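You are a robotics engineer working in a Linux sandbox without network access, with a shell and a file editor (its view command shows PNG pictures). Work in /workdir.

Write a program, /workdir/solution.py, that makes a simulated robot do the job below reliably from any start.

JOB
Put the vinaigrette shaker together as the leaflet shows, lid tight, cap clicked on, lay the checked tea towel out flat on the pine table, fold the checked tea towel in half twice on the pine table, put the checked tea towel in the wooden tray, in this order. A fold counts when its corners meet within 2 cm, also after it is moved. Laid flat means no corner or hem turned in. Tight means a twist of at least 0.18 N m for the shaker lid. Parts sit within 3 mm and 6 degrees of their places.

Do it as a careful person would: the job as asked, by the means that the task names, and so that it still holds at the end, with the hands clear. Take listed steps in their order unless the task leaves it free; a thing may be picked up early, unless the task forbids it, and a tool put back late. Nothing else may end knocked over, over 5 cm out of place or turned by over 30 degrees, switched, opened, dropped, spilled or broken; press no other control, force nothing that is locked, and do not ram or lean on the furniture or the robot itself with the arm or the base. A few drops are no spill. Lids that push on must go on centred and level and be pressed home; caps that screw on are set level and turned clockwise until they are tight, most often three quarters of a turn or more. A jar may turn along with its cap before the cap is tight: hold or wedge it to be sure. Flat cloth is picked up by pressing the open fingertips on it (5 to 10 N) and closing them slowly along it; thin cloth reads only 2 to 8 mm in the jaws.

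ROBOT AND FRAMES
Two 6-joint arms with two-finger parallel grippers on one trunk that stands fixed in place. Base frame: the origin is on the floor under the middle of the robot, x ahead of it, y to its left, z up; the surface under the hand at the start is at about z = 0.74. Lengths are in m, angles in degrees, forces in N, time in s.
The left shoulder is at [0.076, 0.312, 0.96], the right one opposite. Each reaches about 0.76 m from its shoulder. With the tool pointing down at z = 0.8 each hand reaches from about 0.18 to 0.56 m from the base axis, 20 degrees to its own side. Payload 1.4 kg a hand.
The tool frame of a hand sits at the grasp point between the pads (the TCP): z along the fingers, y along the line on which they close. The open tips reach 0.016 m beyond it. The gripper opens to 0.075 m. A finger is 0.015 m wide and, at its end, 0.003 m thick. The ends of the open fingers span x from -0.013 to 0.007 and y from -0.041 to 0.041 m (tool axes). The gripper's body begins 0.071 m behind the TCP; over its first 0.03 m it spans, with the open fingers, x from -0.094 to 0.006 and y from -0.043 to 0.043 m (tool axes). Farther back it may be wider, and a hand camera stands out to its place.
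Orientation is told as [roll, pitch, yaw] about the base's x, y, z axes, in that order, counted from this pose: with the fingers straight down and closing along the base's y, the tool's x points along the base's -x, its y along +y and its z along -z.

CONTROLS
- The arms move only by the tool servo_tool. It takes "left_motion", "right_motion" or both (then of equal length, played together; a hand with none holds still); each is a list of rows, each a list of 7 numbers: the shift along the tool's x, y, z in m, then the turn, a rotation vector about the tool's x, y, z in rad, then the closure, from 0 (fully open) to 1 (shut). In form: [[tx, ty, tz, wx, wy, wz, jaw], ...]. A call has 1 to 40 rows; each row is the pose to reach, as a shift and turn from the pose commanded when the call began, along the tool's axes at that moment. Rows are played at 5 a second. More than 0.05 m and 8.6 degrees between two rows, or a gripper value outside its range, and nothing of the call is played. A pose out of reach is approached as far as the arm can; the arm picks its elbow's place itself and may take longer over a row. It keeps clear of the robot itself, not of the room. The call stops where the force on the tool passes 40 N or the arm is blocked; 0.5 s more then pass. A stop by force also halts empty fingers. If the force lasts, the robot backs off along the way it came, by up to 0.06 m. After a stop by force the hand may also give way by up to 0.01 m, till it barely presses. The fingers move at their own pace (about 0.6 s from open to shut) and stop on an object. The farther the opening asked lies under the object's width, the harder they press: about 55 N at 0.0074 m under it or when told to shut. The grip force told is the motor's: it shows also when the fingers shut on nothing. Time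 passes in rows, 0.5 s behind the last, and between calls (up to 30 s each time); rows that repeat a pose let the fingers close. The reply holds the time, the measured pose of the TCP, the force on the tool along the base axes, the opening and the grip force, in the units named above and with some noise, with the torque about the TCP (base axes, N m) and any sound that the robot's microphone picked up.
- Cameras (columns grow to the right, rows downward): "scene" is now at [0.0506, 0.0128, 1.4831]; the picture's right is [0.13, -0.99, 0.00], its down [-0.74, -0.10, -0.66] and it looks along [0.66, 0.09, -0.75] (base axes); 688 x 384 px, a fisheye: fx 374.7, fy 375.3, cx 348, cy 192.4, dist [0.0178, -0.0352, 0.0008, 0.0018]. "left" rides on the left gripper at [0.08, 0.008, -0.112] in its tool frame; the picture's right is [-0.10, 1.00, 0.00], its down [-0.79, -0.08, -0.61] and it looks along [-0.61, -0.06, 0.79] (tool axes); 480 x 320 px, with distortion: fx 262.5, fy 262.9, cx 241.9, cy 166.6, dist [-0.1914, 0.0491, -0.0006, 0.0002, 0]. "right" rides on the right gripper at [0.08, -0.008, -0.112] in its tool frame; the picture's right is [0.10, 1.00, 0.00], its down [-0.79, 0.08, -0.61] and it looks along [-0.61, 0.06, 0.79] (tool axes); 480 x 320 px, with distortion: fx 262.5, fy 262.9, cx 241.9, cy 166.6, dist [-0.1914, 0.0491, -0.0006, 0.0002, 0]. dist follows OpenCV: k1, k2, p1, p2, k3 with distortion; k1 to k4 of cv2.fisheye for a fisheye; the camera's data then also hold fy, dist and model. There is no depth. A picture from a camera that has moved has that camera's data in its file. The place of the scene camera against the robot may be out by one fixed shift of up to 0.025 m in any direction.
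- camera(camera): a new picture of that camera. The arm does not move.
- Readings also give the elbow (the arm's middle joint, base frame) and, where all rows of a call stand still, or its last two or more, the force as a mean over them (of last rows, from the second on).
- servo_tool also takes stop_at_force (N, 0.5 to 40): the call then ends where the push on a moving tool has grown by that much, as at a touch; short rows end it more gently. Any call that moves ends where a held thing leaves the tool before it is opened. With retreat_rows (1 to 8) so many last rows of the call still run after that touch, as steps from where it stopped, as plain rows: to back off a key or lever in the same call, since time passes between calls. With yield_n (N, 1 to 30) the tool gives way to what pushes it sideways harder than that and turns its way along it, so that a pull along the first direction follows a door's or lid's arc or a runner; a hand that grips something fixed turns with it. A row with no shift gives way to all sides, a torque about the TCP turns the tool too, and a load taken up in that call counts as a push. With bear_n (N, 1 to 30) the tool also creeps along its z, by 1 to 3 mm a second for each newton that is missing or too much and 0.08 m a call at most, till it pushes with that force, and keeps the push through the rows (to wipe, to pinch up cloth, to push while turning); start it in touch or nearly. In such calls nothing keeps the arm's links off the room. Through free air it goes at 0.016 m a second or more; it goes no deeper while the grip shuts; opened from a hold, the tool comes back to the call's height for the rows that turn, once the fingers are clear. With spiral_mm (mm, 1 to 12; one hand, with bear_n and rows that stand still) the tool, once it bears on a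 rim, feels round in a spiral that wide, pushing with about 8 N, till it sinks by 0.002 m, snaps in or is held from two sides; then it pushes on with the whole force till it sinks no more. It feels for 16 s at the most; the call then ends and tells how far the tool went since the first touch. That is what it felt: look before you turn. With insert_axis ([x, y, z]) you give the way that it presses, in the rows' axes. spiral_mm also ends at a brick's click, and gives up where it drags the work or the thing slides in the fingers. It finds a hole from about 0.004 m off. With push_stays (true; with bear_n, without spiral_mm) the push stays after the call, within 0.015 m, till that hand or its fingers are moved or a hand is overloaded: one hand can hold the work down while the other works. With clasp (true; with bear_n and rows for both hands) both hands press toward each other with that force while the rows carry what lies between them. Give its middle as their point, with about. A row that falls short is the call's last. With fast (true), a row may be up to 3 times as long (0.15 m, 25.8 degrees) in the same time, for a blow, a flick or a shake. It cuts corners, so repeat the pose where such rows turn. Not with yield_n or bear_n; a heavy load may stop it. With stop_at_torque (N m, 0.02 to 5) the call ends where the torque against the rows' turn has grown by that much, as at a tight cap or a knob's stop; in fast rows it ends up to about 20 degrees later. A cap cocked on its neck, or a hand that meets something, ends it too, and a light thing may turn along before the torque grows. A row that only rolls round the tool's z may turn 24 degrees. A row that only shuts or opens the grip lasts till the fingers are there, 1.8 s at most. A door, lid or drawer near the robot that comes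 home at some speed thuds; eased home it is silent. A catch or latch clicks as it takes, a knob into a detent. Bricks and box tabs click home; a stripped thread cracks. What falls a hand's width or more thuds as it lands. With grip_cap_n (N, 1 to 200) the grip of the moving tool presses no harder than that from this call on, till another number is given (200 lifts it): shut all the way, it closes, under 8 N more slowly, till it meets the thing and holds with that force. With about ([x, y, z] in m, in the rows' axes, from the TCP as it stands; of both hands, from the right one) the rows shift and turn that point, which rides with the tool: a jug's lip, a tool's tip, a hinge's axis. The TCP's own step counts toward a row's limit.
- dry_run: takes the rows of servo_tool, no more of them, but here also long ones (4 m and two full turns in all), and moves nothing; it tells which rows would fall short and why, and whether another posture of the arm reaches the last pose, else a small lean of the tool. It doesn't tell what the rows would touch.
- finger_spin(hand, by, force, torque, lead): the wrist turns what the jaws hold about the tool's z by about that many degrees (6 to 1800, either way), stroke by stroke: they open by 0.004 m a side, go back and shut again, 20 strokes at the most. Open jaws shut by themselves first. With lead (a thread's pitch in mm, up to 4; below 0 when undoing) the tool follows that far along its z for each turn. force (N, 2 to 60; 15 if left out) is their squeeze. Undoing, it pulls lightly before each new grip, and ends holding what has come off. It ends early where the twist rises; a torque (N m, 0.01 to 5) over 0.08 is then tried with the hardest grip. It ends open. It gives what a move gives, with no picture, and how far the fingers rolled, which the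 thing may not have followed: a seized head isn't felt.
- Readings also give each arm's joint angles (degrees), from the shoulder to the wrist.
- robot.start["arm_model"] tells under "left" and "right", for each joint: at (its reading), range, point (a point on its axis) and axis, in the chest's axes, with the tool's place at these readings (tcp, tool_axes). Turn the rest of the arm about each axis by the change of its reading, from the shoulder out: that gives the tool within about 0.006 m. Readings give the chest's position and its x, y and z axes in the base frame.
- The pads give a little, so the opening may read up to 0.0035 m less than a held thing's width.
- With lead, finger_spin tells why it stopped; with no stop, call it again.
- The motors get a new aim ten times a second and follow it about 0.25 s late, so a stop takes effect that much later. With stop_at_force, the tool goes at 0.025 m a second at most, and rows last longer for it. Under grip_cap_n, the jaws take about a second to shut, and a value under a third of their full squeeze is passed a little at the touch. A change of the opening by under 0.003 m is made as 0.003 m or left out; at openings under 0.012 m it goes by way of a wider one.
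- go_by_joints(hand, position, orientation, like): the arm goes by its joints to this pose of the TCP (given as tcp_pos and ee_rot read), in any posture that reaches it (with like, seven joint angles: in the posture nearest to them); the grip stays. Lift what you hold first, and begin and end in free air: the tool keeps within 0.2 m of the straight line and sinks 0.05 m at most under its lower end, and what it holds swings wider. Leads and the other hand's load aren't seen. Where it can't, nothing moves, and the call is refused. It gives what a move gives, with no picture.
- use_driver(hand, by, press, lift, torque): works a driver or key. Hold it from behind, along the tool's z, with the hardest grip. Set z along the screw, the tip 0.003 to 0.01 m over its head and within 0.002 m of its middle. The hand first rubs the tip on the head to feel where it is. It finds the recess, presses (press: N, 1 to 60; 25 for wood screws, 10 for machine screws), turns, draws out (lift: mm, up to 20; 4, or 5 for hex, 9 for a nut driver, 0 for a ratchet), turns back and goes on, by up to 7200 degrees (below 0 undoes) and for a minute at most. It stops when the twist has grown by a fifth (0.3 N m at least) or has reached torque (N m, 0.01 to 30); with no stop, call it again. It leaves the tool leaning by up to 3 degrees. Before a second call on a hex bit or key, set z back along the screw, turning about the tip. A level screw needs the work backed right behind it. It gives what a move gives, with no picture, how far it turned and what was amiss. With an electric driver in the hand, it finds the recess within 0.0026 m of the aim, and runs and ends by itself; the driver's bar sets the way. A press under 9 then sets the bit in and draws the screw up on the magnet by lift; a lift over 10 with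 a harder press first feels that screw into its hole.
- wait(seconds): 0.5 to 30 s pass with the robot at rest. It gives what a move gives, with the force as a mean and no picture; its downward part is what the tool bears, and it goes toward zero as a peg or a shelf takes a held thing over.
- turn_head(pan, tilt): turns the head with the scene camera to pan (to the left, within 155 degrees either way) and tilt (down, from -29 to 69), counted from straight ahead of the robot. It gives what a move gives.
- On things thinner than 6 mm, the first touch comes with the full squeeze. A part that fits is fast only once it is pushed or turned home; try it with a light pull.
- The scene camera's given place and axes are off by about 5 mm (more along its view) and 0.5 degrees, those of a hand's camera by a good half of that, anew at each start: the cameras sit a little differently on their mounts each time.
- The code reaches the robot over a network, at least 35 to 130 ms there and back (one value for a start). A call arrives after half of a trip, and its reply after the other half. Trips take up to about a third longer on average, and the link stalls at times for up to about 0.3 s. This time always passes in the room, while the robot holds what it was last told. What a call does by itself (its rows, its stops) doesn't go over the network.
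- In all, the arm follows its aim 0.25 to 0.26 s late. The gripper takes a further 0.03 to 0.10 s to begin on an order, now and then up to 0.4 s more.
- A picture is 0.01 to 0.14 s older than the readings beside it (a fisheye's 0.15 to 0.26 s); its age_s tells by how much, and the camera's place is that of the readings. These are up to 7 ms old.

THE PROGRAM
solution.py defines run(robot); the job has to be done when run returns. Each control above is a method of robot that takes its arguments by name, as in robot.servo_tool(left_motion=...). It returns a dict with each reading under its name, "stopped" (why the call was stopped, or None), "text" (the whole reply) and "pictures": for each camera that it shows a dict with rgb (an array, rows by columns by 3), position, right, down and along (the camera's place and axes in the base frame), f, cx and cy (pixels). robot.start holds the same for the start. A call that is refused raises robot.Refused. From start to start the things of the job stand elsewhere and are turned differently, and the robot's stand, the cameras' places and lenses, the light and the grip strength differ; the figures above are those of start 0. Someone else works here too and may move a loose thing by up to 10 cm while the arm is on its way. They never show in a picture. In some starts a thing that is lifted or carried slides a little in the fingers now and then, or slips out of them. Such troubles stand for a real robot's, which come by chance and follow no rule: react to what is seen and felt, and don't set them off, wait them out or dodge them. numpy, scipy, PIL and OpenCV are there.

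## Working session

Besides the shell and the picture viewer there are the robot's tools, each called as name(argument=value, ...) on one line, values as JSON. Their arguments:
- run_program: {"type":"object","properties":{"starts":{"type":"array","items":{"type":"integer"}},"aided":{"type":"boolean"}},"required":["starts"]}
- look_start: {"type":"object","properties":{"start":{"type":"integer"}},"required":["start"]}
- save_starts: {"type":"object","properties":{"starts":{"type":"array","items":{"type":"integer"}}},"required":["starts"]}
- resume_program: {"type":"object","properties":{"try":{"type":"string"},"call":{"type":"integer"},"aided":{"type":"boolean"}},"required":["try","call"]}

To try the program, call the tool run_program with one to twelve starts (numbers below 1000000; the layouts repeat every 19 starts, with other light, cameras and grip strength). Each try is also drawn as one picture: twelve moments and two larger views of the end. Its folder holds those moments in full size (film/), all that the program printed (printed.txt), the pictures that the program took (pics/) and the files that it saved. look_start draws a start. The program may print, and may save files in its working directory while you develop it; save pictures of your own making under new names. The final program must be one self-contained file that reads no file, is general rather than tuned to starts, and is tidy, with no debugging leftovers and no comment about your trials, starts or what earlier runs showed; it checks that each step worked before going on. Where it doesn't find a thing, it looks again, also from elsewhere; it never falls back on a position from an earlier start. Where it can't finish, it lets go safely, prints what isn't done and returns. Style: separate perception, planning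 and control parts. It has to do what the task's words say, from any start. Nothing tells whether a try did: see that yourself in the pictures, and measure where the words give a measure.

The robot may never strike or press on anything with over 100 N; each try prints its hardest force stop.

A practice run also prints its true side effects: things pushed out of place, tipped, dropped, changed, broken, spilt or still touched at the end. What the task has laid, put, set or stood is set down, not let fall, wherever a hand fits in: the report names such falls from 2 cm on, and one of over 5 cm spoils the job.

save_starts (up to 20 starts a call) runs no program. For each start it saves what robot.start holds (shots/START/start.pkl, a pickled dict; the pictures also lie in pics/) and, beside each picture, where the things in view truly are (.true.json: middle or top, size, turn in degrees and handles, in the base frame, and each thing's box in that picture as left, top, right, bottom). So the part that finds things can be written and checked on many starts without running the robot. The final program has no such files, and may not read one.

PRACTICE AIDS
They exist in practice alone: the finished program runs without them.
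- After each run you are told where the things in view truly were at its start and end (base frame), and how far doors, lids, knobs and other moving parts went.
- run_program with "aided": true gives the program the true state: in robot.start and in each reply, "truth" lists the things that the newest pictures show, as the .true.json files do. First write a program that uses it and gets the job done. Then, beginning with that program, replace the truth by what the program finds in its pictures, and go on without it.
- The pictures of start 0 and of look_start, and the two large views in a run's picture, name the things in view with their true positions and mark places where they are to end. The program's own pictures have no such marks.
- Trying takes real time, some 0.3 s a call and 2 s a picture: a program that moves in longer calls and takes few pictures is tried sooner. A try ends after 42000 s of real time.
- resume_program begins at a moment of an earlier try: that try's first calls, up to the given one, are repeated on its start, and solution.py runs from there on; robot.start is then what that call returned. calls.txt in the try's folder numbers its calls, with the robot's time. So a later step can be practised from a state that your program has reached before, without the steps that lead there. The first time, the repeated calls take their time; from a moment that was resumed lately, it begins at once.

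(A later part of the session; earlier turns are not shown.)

View /workdir/view/a.png

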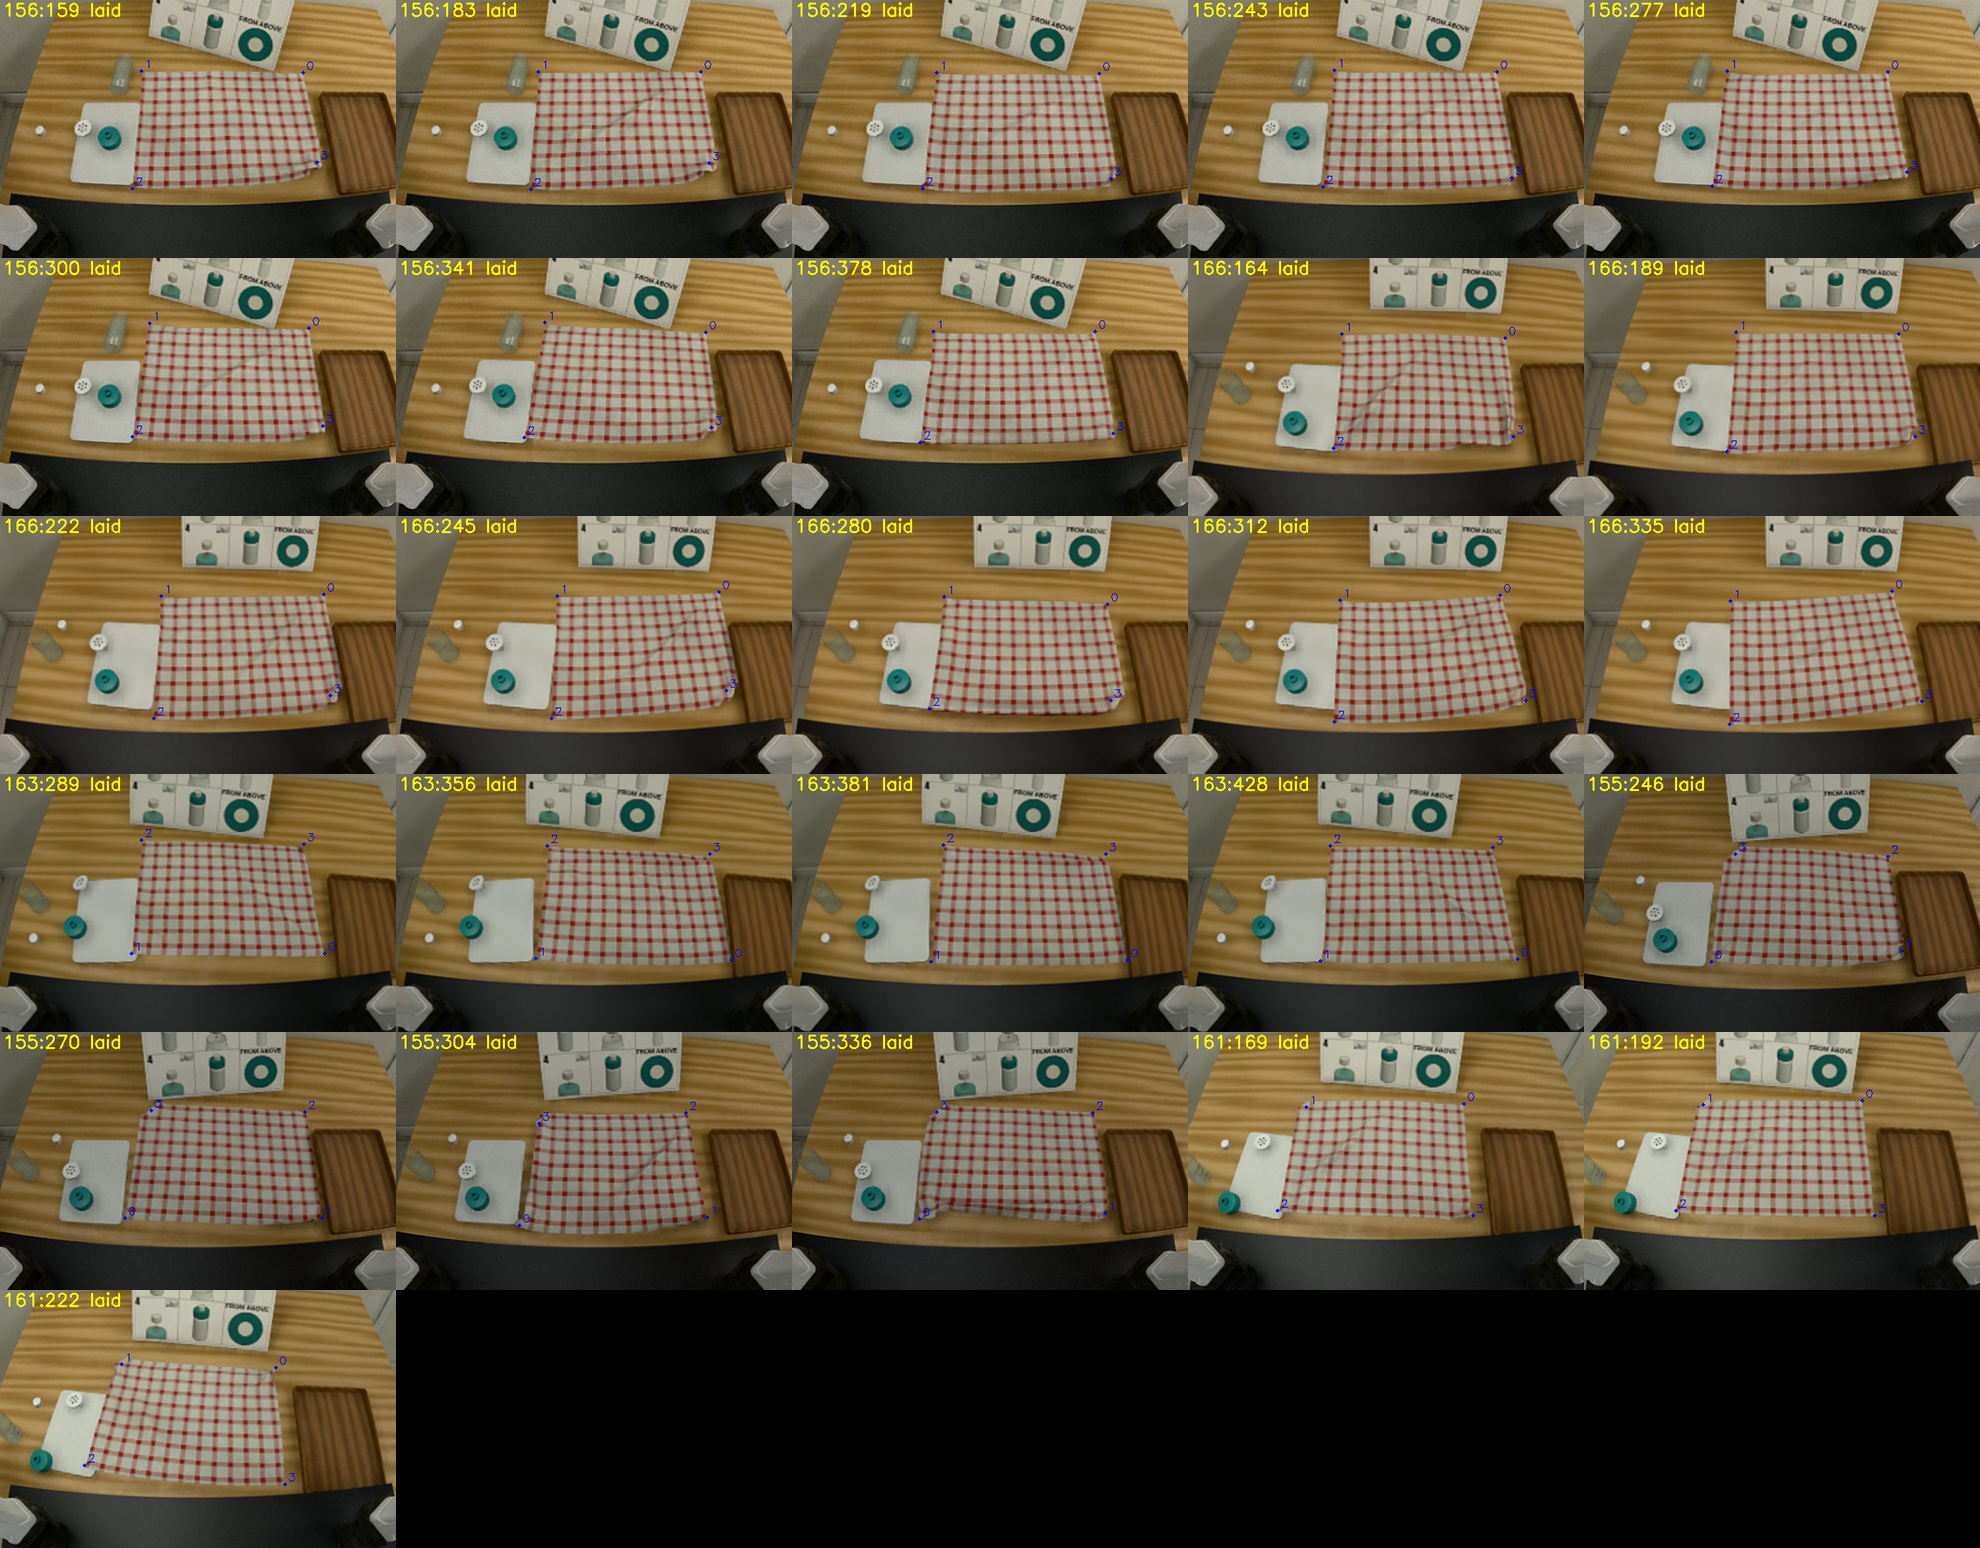

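```bash
cd /workdir/dev; wc -l src/*; cat src/60_towel.py
```

```text
   216 src/10_geometry.py
   257 src/20_view.py
   104 src/22_calibration.py
    70 src/23_layout.py
   401 src/24_parts.py
   234 src/26_cloth.py
   337 src/30_planning.py
   284 src/32_cloth_planning.py
   275 src/40_control.py
    37 src/50_job.py
   359 src/52_shaker.py
   508 src/60_towel.py
  3082 total


def fingertips(arm):
    return arm.pose.to_base(TIPS)


class ClothHandler:
    """Pinches, carries and lets go of cloth."""

    EMPTY = 0.0008
    RIDGE_GAP, RIDGE_FORCE = 0.056, 9

    def __init__(self, rig, layout, parts):
        self.rig, self.layout = rig, layout
        self.room = Room(layout, parts, heap=False)
        self.grips = {}

    def survey(self):
        return Cloth(self.rig.look(), self.layout)

    def glance(self, arm, point):
        return Cloth(self.rig.look(arm), self.layout, patch(point))

    def close_look(self, point, way=-UP):
        """The cloth about a point, seen by the nearer hand that can get there."""
        for arm in sorted(self.rig.arms, key=lambda arm: norm(point - arm.chain.base)):
            if pose := plan_view(self.rig.arms, arm, point, self.room, way):
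                self.rig.travel(arm, pose, 0.87, hold=3, gap=WIDEST)
                keep("close", point, way, arm.name)  #DBG
                return self.glance(arm, point)
        raise Trouble("no hand gets a close view of the towel")

    def hover(self, poses):
        """Brings the open hands over {arm: Pose}, to where their cameras have a good view."""
        self.rig.follow({arm: [overhead(arm, pose.shifted(vec(0, 0.06 * arm.side, 0))), overhead(arm, pose, pose.p[2] + 0.065)]
                         for arm, pose in poses.items()}, hold=3, gap=WIDEST, grip_cap_n=200)

    def press(self, poses, force):
        """Sets the fingertips down at {arm: Pose}. Returns how far over these they came to rest."""
        pushes, low = dict.fromkeys(poses, 0.0), {arm: pose.raised(0.004) for arm, pose in poses.items()}
        self.rig.straight(low, pace=0.006, free=False)
        for _ in range(7):
            light = [arm for arm in poses if arm.force[2] < force - 2]
            if not light:
                break
            for arm in light:
                pushes[arm] += min(force - arm.force[2], 4 if arm.force[2] < 3 else 7)
            self.rig.follow({arm: [low[arm]] for arm in light}, least=2, push={arm: -UP * pushes[arm] for arm in light}, free=False)
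        trace("pressed", [(mm(a.pose.p - p.p), round(a.force[2], 1)) for a, p in poses.items()])  #DBG
        return {arm: arm.pose.p[2] - pose.p[2] for arm, pose in poses.items()}

    def press_on(self, poses, gap, force, within=0.0025):
        """The same for open hands that hover, and are first brought to within so much of their places."""
        high = {arm: pose.raised(0.02) for arm, pose in poses.items()}
        self.rig.straight(high, pace=0.015, gap=gap)
        self.rig.settle(high, within=within, tries=4)
        return self.press(poses, force)

    def level(self, arms, gap):
        """Tips the pressing hands till both fingers of each bear."""
        bounds, last = {arm: [-math.inf, math.inf] for arm in arms}, dict.fromkeys(arms, 0)
        log = {arm: [] for arm in arms}  #DBG
        for _ in range(9):
            goals = {}
            for arm in arms:
                axes, roll = arm.pose.R, math.degrees(arm.pose.R[2, 1])
                lever = (arm.torque - np.cross(axes @ TIPS, arm.force)) @ unit(np.cross(axes[:, 1], UP)) / max(arm.force[2], 3)
                log[arm].append(mm(lever))  #DBG
                if abs(lever) > 0.22 * gap:
                    way, bounds[arm][int(lever < 0)] = np.sign(lever), roll
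                    step = np.clip((bounds[arm][int(lever > 0)] - roll) * way / 2, 0.2, 0.8 * min(2 * abs(lever) / gap, 1) ** 2 + 0.1)
                    goals[arm], last[arm] = rolled(arm.target, way * (step + 0.3 * (way != last[arm]))), way
            if not goals:
                break
            self.rig.nudge(goals)
        trace("level", list(log.values()))  #DBG

    def work_jaws(self, goals, gap, rows):
        """Opens or shuts the fingers on cloth while the hands go to {arm: Pose}.

        Cloth that gives in the jaws ends a call as if it had been dropped, so the call is taken up again.
        """
        push, before = {arm: arm.load for arm in goals}, {arm: (arm.goal, arm.course, arm.load) for arm in goals}
        for _ in range(4):
            with contextlib.suppress(Dropped):
                return self.rig.follow({arm: [pose] for arm, pose in goals.items()}, gap=gap, push=push, least=rows, hold=3, free=False)
            for arm in goals:
                arm.gap, (arm.goal, arm.course, arm.load), rows = arm.opening, before[arm], 2
            with contextlib.suppress(Dropped):
                self.rig.play({arm: [Step(arm.goal, arm.gap, arm.load)] for arm in goals}, free=False)

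    def pinch(self, inwards, sags, advance=0.0):
        """Shuts the pressing fingers along the cloth and lifts them clear.

        {arm: bearing} leads into the cloth; the hands may advance that way as they shut.
        """
        self.work_jaws({arm: arm.target.shifted(heading(inward) * advance) for arm, inward in inwards.items()}, 0, rows=3)
        self.rig.straight({arm: arm.pose.raised(0.006) for arm in inwards}, pace=0.01)
        self.grips.update({arm: Grip(station_of(arm), inward, sags[arm]) for arm, inward in inwards.items()})
        trace("pinched", [(a.name, a.opening, round(yaw_of(a.pose)), round(angle_between(a.pose.R[:, 2], -UP)), towel_held(a)) for a in inwards])  #DBG
        self.check_grips()

    def take_ridges(self, sheet, ridges):
        """Pinches {arm: Ridge}, after a close look at each place."""
        gap, inwards = self.RIDGE_GAP, {arm: sheet.yaw + ridge.inward for arm, ridge in ridges.items()}
        points = {arm: sheet.at(*ridge.spot) + heading(inwards[arm]) * ridge.inset for arm, ridge in ridges.items()}
        poses = {arm: plan_ridge(arm, points[arm], inwards[arm], self.room, gap, ridge.pitch, ridge.leeway)
                 for arm, ridge in ridges.items()}
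        if None in poses.values():
            raise Trouble("the towel's edge is out of reach")
        for holder, (arm, pose) in itertools.product(self.grips, poses.items()):
            self.rig.straight({holder: giving_way(self.rig.arms, holder, arm, [pose, overhead(arm, pose, pose.p[2] + 0.065)])}, pace=0.012)
        self.hover(poses)
        for arm, ridge in ridges.items():
            cloth, inward = self.glance(arm, points[arm]), heading(inwards[arm])
            seen = sheet.seen_again(ridge.spot, cloth)
            beyond = None if seen is None else cloth.edge_offset(seen, heading(inwards[arm] + 90), -inward, (-0.02, 0.02), 0.03)
            trace("ridge", arm.name, None if seen is None else mm(seen - sheet.at(*ridge.spot)), beyond and mm(beyond))  #DBG
            if seen is None:
                raise Trouble("the towel is not where it was")
            poses[arm] = poses[arm].shifted(seen + inward * (ridge.inset - (beyond or 0)) - points[arm])
        sags = self.press_on(poses, gap, self.RIDGE_FORCE, 0.0015)
        self.level(poses, gap)
        self.pinch(inwards, sags)

    def smooth_out(self, goals, gap):
        """Opens the pressing fingers while the hands go to {arm: Pose}, which flattens the ridges that they had pinched up."""
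        self.work_jaws(goals, gap, rows=8)
        self.rig.relax(*goals)
        self.release(*goals, gap=gap)

    def pat(self, corners, puller=None):
        """Turns {arm: Corner} down. The fingers stay off the cloth on their way, as they would drag it along.

        A `puller` then draws its corner outward while the other hand keeps pressing.
        """
        strokes = {arm: stroke for arm, corner in corners.items() if (stroke := plan_stroke(self.rig.arms, arm, corner, self.room, 0.008))}
        if not strokes:
            return
        self.rig.follow({arm: [overhead(arm, stroke[0], 0.86), stroke[0].raised(0.025)] for arm, stroke in strokes.items()}, gap=0.008)
        sags = self.press({arm: stroke[0] for arm, stroke in strokes.items()}, 5)
        self.rig.follow({arm: [pose.raised(max(sags[arm], -0.002)) for pose in stroke[1:-1]] for arm, stroke in strokes.items()}, pace=0.008)
        self.press({arm: stroke[-1] for arm, stroke in strokes.items()}, 7)
        if puller and len(strokes) > 1:
            routes = {arm: [arm.target.shifted(-0.02 * corners[arm].inward * (arm is puller))] for arm in strokes}
            if puller.margin(routes[puller][0]) > 1:
                self.rig.follow(routes, pace=0.004, push={arm: arm.load for arm in strokes}, free=False)
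                trace("pulled", [(mm(a.pose.p - a.target.p), a.force) for a in strokes])  #DBG
                self.rig.relax(*strokes)
        self.rig.straight({arm: arm.target.raised(0.02) for arm in strokes}, pace=0.012, hold=0)
        self.rig.straight({arm: overhead(arm, stroke[0], 0.86) for arm, stroke in strokes.items()}, hold=0)
        trace("patted", [arm.name for arm in strokes])  #DBG

    def check_grips(self):
        for arm in self.grips:
            if arm.opening < self.EMPTY:
                raise Dropped(f"the {arm.name} hand has no hold on the towel")

    def carry(self, ways, pace=0.025, **options):
        """Takes the fingertips together along {arm: [Station]}, and goes on if the cloth only gave in the jaws."""
        routes = plan_carry(self.rig.arms, ways)
        trace("carry", round(min(arm_gap(self.rig.arms, dict(zip(routes, ps))) for ps in zip(*routes.values())), 3), [(max(round(angle_between(p.R[:, 2], -UP)) for p in r), round(angle_between(r[-1].R[:, 2], -UP)), round(yaw_of(r[-1])), round(1000 * norm(r[-1].to_base(TIPS) - ways[a][-1].point))) for a, r in routes.items()])  #DBG
        for _ in range(3):
            with contextlib.suppress(Dropped):
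                self.rig.follow(routes, pace=pace, **options)
                break
            self.check_grips()
            reached = np.argmin(sum(norm(np.array([pose.p for pose in route]) - arm.pose.p) for arm, route in routes.items()))
            routes = {arm: route[reached:] for arm, route in routes.items()}
        self.check_grips()

    def release(self, *arms, gap=0.045):
        """Opens the fingers and takes them up over everything."""
        for arm in arms:
            self.grips.pop(arm, None)
        self.work_jaws({arm: arm.target for arm in arms}, gap, rows=5)
        self.rig.straight({arm: overhead(arm, arm.target, arm.target.p[2] + 0.05) for arm in arms}, pace=0.012, hold=0)
        self.rig.straight({arm: overhead(arm, arm.target.shifted(vec(0, 0.04 * arm.side, 0))) for arm in arms}, hold=0)

    def put_down(self, *arms):
        """Lowers what the hands hold onto whatever lies under them and lets go."""
        heights = ndimage.maximum_filter(self.layout.heights * ~self.layout.leaflet, 19)
        stations = {arm: station_of(arm) for arm in arms}
        for station in stations.values():
            station.point[2] = TABLE + 0.018 + self.layout.at(station.point[None], heights)[0]
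        self.rig.follow(plan_carry(self.rig.arms, {arm: [station] for arm, station in stations.items()}), pace=0.02)
        self.release(*arms)

    def free_hands(self):
        """Sets the towel down in the middle of the bare pine, if it is held, and parks the hands."""
        self.grips = {arm: grip for arm, grip in self.grips.items() if arm.opening >= self.EMPTY}
        with contextlib.suppress(Trouble):
            if idle := [arm for arm in self.rig.arms if arm not in self.grips]:
                self.release(*idle)
                park(self.rig, *idle)
            if self.grips:
                self.carry(plan_setting_down(self.layout, {arm: station_of(arm) for arm in self.grips}))
                self.put_down(*self.grips)
        if self.grips:
            self.release(*self.grips)
        park(self.rig)


class Spreader(ClothHandler):
    """Opens the towel out and lays it flat, with a long hem toward the robot.

    `side` tells in which direction the hands go as they lay cloth down, or which long hem is meant.
    """

    AWAY, BACK = 1, -1
    INSET, PULL = 0.02, 3
    HELD_INSET, GATHERED = 0.032, 0.046

    def __init__(self, rig, layout, parts):
        super().__init__(rig, layout, parts)
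        self.place = plan_spread(layout)
        self.depths = 0.195, self.place.centre[0] + room_beyond(layout, self.place)

    @staticmethod
    def gap_for(corner):
        return 0.042 if corner.sound else 0.052

    def corner_pose(self, arm, corner, facing, inset=INSET):
        """The pose astride a corner, as near to its tip as the hand can get; or None."""
        poses = (plan_pinch(self.rig.arms, arm, corner.tip + corner.inward * (inset + deeper), astride(corner, facing),
                            self.room, self.gap_for(corner)) for deeper in (0, 0.012, 0.025))
        return next(filter(None, poses), None)

    def take_corners(self, corners, facing, inset=INSET):
        """Pinches {arm: Corner}, after a close look at each. A hand that misses tries again, farther in."""
        poses = {arm: self.corner_pose(arm, corner, facing, inset) for arm, corner in corners.items()}
        if None in poses.values():
            raise Trouble("a corner of the towel is out of reach")
        self.hover(poses)
        for arm, corner in corners.items():
            cloth = self.glance(arm, corner.tip)
            seen = cloth.corner_near(corner, 0.025) or cloth.corner_toward(-corner.inward, corner.tip, 0.07)
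            trace("corner", arm.name, round(corner.angle), corner.sound, seen and (round(seen.angle), mm(seen.tip - corner.tip), near_truth(seen.tip)))  #DBG
            if seen is None:
                raise Trouble("the towel is not where it was")
            corners = {**corners, arm: replace(corner, tip=seen.tip, inward=seen.inward if seen.angle < 110 else corner.inward)}
            poses[arm] = self.corner_pose(arm, corners[arm], facing, inset) or poses[arm]
        gap = max(map(self.gap_for, corners.values()))
        sags = self.press_on(poses, gap, 8)
        self.level([arm for arm in corners if corners[arm].sound], gap)
        try:
            self.pinch({arm: bearing(corner.inward) for arm, corner in corners.items()}, sags)
        except Dropped:
            if inset > self.INSET + 0.012:
                raise
            missed = {arm: corner for arm, corner in corners.items() if arm.opening < self.EMPTY}
            self.release(*missed)
            self.take_corners(missed, facing, inset + 0.007)

    def span(self):
        return norm(fingertips(self.rig.left) - fingertips(self.rig.right))

    def station(self, arm, along, height, span, trailing):
        """A hand's station over the towel's place. Its corner points at the other's, and `trailing` degrees away from the robot."""
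        station = self.grips[arm].station(self.place.at(along, arm.side * span / 2, TABLE + height), self.place.yaw - arm.side * (90 - trailing))
< truncated lines 275-283 >
... **options)

    def stretch(self, station, trailing):
        """Lifts the towel and moves the hands apart till it holds them back. Returns its length between them."""
        span = self.span() - 0.015
        self.carry({arm: [replace(station_of(arm), point=at_height(fingertips(arm), max(fingertips(arm)[2], TABLE + 0.12)))]
                    for arm in self.rig.arms}, hold=0)
        for wanted in np.arange(span, 0.68, 0.02):
            self.abreast([station], wanted, trailing, free=wanted == span)
            tension = -np.mean([arm.force @ way for arm, way in self.pull(1).items()])
            if tension > self.PULL and wanted > span:
                trace("stretched", span, wanted, self.span(), tension, towel_truth(self.rig.look() and None))  #DBG
                return self.span() - 0.001 * (tension - self.PULL)
        raise Dropped("the towel does not come taut between the hands")

    def trail(self):
        """Hangs the towel from the right hand and trails it over the table. Returns its lowest corner."""
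        right, y, lower = self.rig.right, min(self.place.centre[1] + 0.17, 0.07), 0
        start = station_of(right)
        self.carry({right: [replace(start, point=at_height(start.point, 0.9) + vec(0.2 * (0.4 - start.point[0]), 0, 0))]}, hold=0)
        for last in (False, False, True):
            self.carry({right: [Station(vec(0.42, y - 0.06, 1.12), 20, UPRIGHT), Station(vec(0.4, y, 1.37 - lower), 30, UPRIGHT)]}, hold=6)
            self.carry({right: [Station(vec(0.4, y - aside, z - lower), yaw, UPRIGHT)
                                for aside, z, yaw in ((0.1, 1.31, 0), (0.3, 1.17, -40), (0.52, 1.0, -70))]})
            tip = self.survey().corner_toward(heading(90))
            trace("trailed", tip and (tip.tip, round(tip.angle), near_truth(tip.tip)))  #DBG
            if tip is None:
                raise Dropped("the towel does not trail on the table")
            if (last or tip.angle < 115) and self.corner_pose(self.rig.left, tip, False):
                return tip
            lower = np.clip(lower + 0.9 * (y - 0.2 - tip.tip[1]), 0, 0.14)
        raise Trouble("the towel's lowest corner is out of reach")

    def show(self, side):
        """Lays out the towel, which hangs doubled between the hands, so that the corner of one half shows."""
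        way = [(side * along - 0.008, height) for along, height in ((-0.165, 0.35), (-0.02, 0.225), (0.06, 0.16), (0.133, 0.08))]
        self.abreast(way, self.stretch(way[0], 0) - 0.004, 0, 1)
        cloth = self.survey()
        trace("shown", side, [(round(c.angle), c.sound, mm(norm(c.tip - fingertips(self.rig.right))), near_truth(c.tip, 0.03)) for c in cloth.corners if c.tip[0] * side < 0.4 * side])  #DBG
        return cloth

    def open_out(self, cloth, *hints):
        """From any heap: hangs the towel by a corner and takes the lowest one too, so that a third one shows.

        If the two are opposite corners, one hand changes over to the third and the towel is laid out.
        """
        (left, right), upper = self.rig.arms, 0
        first = next((corner for corner in [*hints, *first_corners(cloth)] if self.corner_pose(right, corner, False)), None)
        if first is None:
            raise Trouble("the towel is out of reach")
        self.take_corners({right: first}, False if first.sound else None)
        self.take_corners({left: self.trail()}, False)
        for side in (self.AWAY, self.BACK):
            cloth, held = self.show(side), {arm: fingertips(arm) for arm in self.rig.arms}
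            if self.span() < 0.5:
                break
            upper = upper_half(cloth, *held.values()) if side == self.AWAY else -upper
            if third := third_corner(cloth, held, upper):
                self.put_down(third[0])
                self.take_corners(dict([third]), side == self.BACK)
                return self.lay_out(-side, 0.02)
        self.put_down(left, right)

    def hem(self, cloth, side, blunt=False):
        """The corners, by hand, at the ends of a long hem; None unless both are sound, or may be `blunt`."""
        ways = {arm: heading(self.place.yaw + arm.side * (90 - 45 * side)) for arm in self.rig.arms}
        corners = {arm: cloth.corner_toward(way) for arm, way in ways.items()}
        if not all(corner and (corner.sound or blunt) for corner in corners.values()) or len(cloth.top.points) < (75 if blunt else 35):
            return None
        corners = {arm: corner if corner.sound else replace(corner, inward=-ways[arm]) for arm, corner in corners.items()}
        length = norm(np.subtract(*(cloth.top.spot(corner.tip) for corner in corners.values())))
        across = corners[self.rig.left].tip - corners[self.rig.right].tip
        trace("hem", side, blunt, mm(length), mm(norm(across)), round(bearing(across)), [(round(c.angle), near_truth(c.tip)) for c in corners.values()])  #DBG
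        return corners if (10.5 if blunt else 11.8) * CHECK < length < 13.2 * CHECK and abs(bearing(across) - 90) < 30 else None

    def lay_out(self, side, doubt=0.008):
        """Hangs the towel from the held corners and lays it out.

        The hands part as they open, so that no finger pushes slack into a hem. Beside the board they stay in the air.
        """
        arms, trailing, drop = self.rig.arms, -45 * side, self.place.size[0] - self.HELD_INSET
        *way, end = [(side * (drop - self.place.size[0] / 2 + ahead), height) for ahead, height in laying(drop, 0.03, doubt)]
        span = self.stretch((way[0][0] + 0.05 * side, drop + 0.02), trailing)
        self.abreast(way[:1], span, trailing, self.PULL, hold=5)
        spy("hang")  #DBG
        ends = {arm: self.station(arm, *end, span, trailing) for arm in arms}
        parting = {arm: heading(self.place.yaw + arm.side * (90 + trailing))
                   * np.clip(self.layout.tray.distance(ends[arm].point) - 0.035, 0, self.GATHERED / 2) for arm in arms}
        pressing = [arm for arm in arms if self.layout.board.distance(ends[arm].point) > 0.05]
        for arm in arms:
            ends[arm].point[2] += 0 if arm in pressing else BOARD_HEIGHT + 0.002
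            ends[arm] = plan_landing(arms, arm, ends[arm], parting[arm], self.room)
        self.carry({arm: [replace(self.station(arm, *station, span, trailing), lean=ends[arm].lean) for station in way[1:]] + [ends[arm]]
                    for arm in arms}, 0.016, push=self.pull(self.PULL))
        spy("landed")  #DBG
        if pressing:
            self.press({arm: arm.target.raised(-end[1]) for arm in pressing}, 7)
        self.smooth_out({arm: arm.target.shifted(parting[arm]) for arm in arms}, self.GATHERED)

    def lay_again(self, cloth, side):
        """Takes a long hem, by choice the one on this side, and lays the towel out anew. Returns which, or 0 if none shows."""
        for blunt, each in itertools.product((False, True), (side, -side)):
            if corners := self.hem(cloth, each, blunt):
                self.take_corners(corners, each == self.AWAY)
                trace("pass", each, "blunt" if blunt else "astride")  #DBG
                self.lay_out(each)
                return each
        return 0

    def smooth(self, sheet):
        """Turns the corners down and draws each diagonal taut."""
        for far, near in itertools.permutations(self.rig.arms):
            self.pat({near: sheet.corner(self.BACK, near.side), far: sheet.corner(self.AWAY, far.side)}, far)

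    def open_sheet(self, cloth):
        """The towel as a Sheet if most of it lies open with a long hem toward the robot, or else None."""
        if len(cloth.top.points) < 60:
            return None
        sheet = Sheet(cloth, self.place.yaw)
        trace("flat?", len(sheet.weave.points), mm(sheet.size), mm(sheet.sides()), mm(sheet.raggedness()), [int(c.sound) for c in cloth.corners], round(sheet.yaw), mm(sheet.at(-sheet.size[0] / 2, 0)[0]), *sides())  #DBG
        return sheet if 0.28 < sheet.size[0] < 0.39 and sheet.size[1] > 0.42 and abs(sheet.yaw) < 25 else None

    def lies_well(self, sheet):
        """Whether the sheet has its full size and lies within reach for folding."""
        return ((sheet.size > (0.345, 0.485)).all() and (sheet.sides() > (0.335, 0.475)).all()
                and -0.012 < sheet.at(-sheet.size[0] / 2, 0)[0] - NEAREST_HEM < 0.03 and abs(sheet.yaw) < 12)

    def spread(self, *hints, rounds=40):
        """Lays the towel out till it lies flat, and returns it as a Sheet. `hints` are corners known to be its own."""
        side, passes, patted = self.BACK, 0, False
        for count in range(rounds):
            cloth = self.survey()
            trace("laid", count, towel_truth()); mark(f"laid{count}", self)  #DBG
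            sheet = self.open_sheet(cloth)
            ready = sheet is not None and self.lies_well(sheet)
            if ready and patted and sheet.raggedness() < 0.014:
                return sheet
            patted = ready and not patted
            try:
                if patted:
                    self.smooth(sheet)
                elif passes < 5 and (side := self.lay_again(cloth, -side)):
                    passes += 1
                else:
                    side, passes = self.BACK, 0
                    self.open_out(cloth, *hints * (count == 0))
                park(self.rig)
            except Trouble as trouble:
                print(f"While laying the towel out: {trouble}.")
                trace("TROUBLE", trouble)  #DBG
                side, passes = -side, passes + 1
                self.free_hands()
        raise Trouble("the towel does not come to lie flat")


class Folder(ClothHandler):
    """Halves the towel by lifting it along its middle, so that both halves hang, and laying it down again."""

    def lift_doubled(self, height, pull):
        """Lifts the held middle straight up. Returns its length between the hands."""
        starts = {arm: station_of(arm) for arm in self.rig.arms}
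        across = at_height(starts[self.rig.left].point - starts[self.rig.right].point, 0)
        for level, pace in ((0.03, 0.008), (height, 0.02)):
            self.carry({arm: [replace(start, point=at_height(start.point, TABLE + level + self.grips[arm].sag))]
                        for arm, start in starts.items()}, pace, hold=0, push={arm: unit(across) * arm.side * pull for arm in starts})
        return norm(across)

    def lay_doubled(self, span, drop, crease, way, pull, back, drag, doubt=0.02, floor=0.008, grip=0.4, again=False, first=0):
        """Lays both hanging halves out along `way`, with the crease ending at a place and the fingers pointing `back` degrees backward."""
        arms, along = self.rig.arms, heading(way)
        stations = laying(drop, drag, doubt, floor, grip)
        stations = [(-0.6 * drop, 0.6 * drop), (-drop, drop + 0.045)] * again + [(stations[0][0], drop + 0.045)] + stations[1:]
        leftward = way + 90 * np.sign(cross2(along, fingertips(self.rig.left) - fingertips(self.rig.right)))
        outward = {arm: heading(leftward) * arm.side for arm in arms}
        ways = {arm: [self.grips[arm].station(vec(crease, TABLE + height) + outward[arm] * span / 2 + along * ahead,
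                                              bearing(-outward[arm]), -along * np.interp(height, (0.02, 0.1), (back, first)))
                      for ahead, height in stations] for arm in arms}
        push = {arm: outward[arm] * pull for arm in arms}
        self.carry({arm: ways[arm][:1 + 2 * again] for arm in arms}, 0.02, hold=5, push=push)
        spy("hanging"); trace("hangs", *uv(way))  #DBG
        self.carry({arm: ways[arm][1 + 2 * again:] for arm in arms}, 0.012, push=push)
        spy("down"); trace("lies", *uv(way), [mm(a.pose.p - a.target.p) for a in arms])  #DBG

    def leave_crease(self, way, wipe):
        """Lets go of the crease and wipes it over."""
        arms = self.rig.arms
        self.rig.relax(*arms)
        if wipe:
            self.grips.clear()
            self.work_jaws({arm: arm.target for arm in arms}, 0.02, rows=4)
            self.carry({arm: [replace(station_of(arm), point=station_of(arm).point + heading(way) * wipe)] for arm in arms}, 0.012)
        self.release(*arms, gap=0.02 if wipe else 0.045)
        park(self.rig)

    def take_across(self, sheet):
        for arm in self.rig.arms:
            self.take_ridges(sheet, {arm: Ridge(sheet.size / 2 * (-arm.side, 0), 90 - 90 * arm.side)})
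        mark("held1", self)  #DBG
        return sheet.half(1) - 0.022, vec(0.41, min(lane(self.layout)[1] - 0.06, 0.06)), 80

    def take_again(self, sheet, inset=0.02, pitch=10, shift=(0, 0)):
        self.take_ridges(sheet, {self.rig.right: Ridge(vec(shift[0], -sheet.size[1] / 2), 90, inset, pitch, 6),
                                 self.rig.left: Ridge(vec(shift[1], sheet.size[1] / 2), -90, 0.016, 10)})
        mark("held2", self)  #DBG
        return sheet.half(0) - 0.028, vec(0.47, np.clip(np.mean(lane(self.layout)) - 0.05, -0.18, -0.06)), -35


class Stower(ClothHandler):
    """Moves the folded towel into the tray without letting it hang."""

    def turn_to_tray(self, sheet):
        """Presses on the towel and slides it to lie beside the tray, square to it. The sheet's axis runs to its crease."""
        right, tray = self.rig.right, self.layout.tray
        start, end = sheet.at(0, 0), tray.at(0, TRAY_SIZE[1] / 2 + 0.06 + sheet.half(0))
        turn = wrap(tray.yaw - 90 - sheet.yaw)
        poses = [tips_at(start + (end - start) * share, tool_axes(sheet.yaw + 90 + turn * share)) for share in np.linspace(0, 1, 9)]
        self.hover({right: poses[0]})
        sag = self.press_on({right: poses[0]}, WIDEST, 6, 0.005)[right]
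        self.level([right], WIDEST)
        tilt = poses[0].R.T @ right.target.R
        self.rig.follow({right: [Pose(pose.p + UP * sag, pose.R @ tilt) for pose in poses[1:]]}, pace=0.012, push={right: -UP * 6})
        trace("slid", right.force)  #DBG
        self.rig.relax(right)
        self.release(right, gap=WIDEST)
        park(self.rig, right)

    def draw_in(self, sheet, lift=0.05, inset=0.018, flatten=True):
        """Takes the towel by the middle of its crease and draws it low over the tray's wall."""
        right, tray, wall = self.rig.right, self.layout.tray, TRAY_SIZE[1] / 2
        self.take_ridges(sheet, {right: Ridge(sheet.size / 2 * (1, 0), 180, inset, 10)})
        spy("pinched", right); trace("pinch3", *uv(sheet.yaw))  #DBG
        way = [(wall + 0.04, 0.7 * lift), (wall, lift), (0.05, lift), (0, 0.8 * lift), (inset + 0.014 - wall, 0.018)]
        self.carry({right: [self.grips[right].station(tray.at(0.005, across, TABLE + height), tray.yaw + 90) for across, height in way]}, 0.012)
        spy("in"); trace("in", *uv(sheet.yaw))  #DBG
        if flatten:
            self.press({right: right.target.raised(-0.01)}, 7)
            self.smooth_out({right: right.target}, self.RIDGE_GAP)
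        else:
            self.release(right)
        park(self.rig, right)
```

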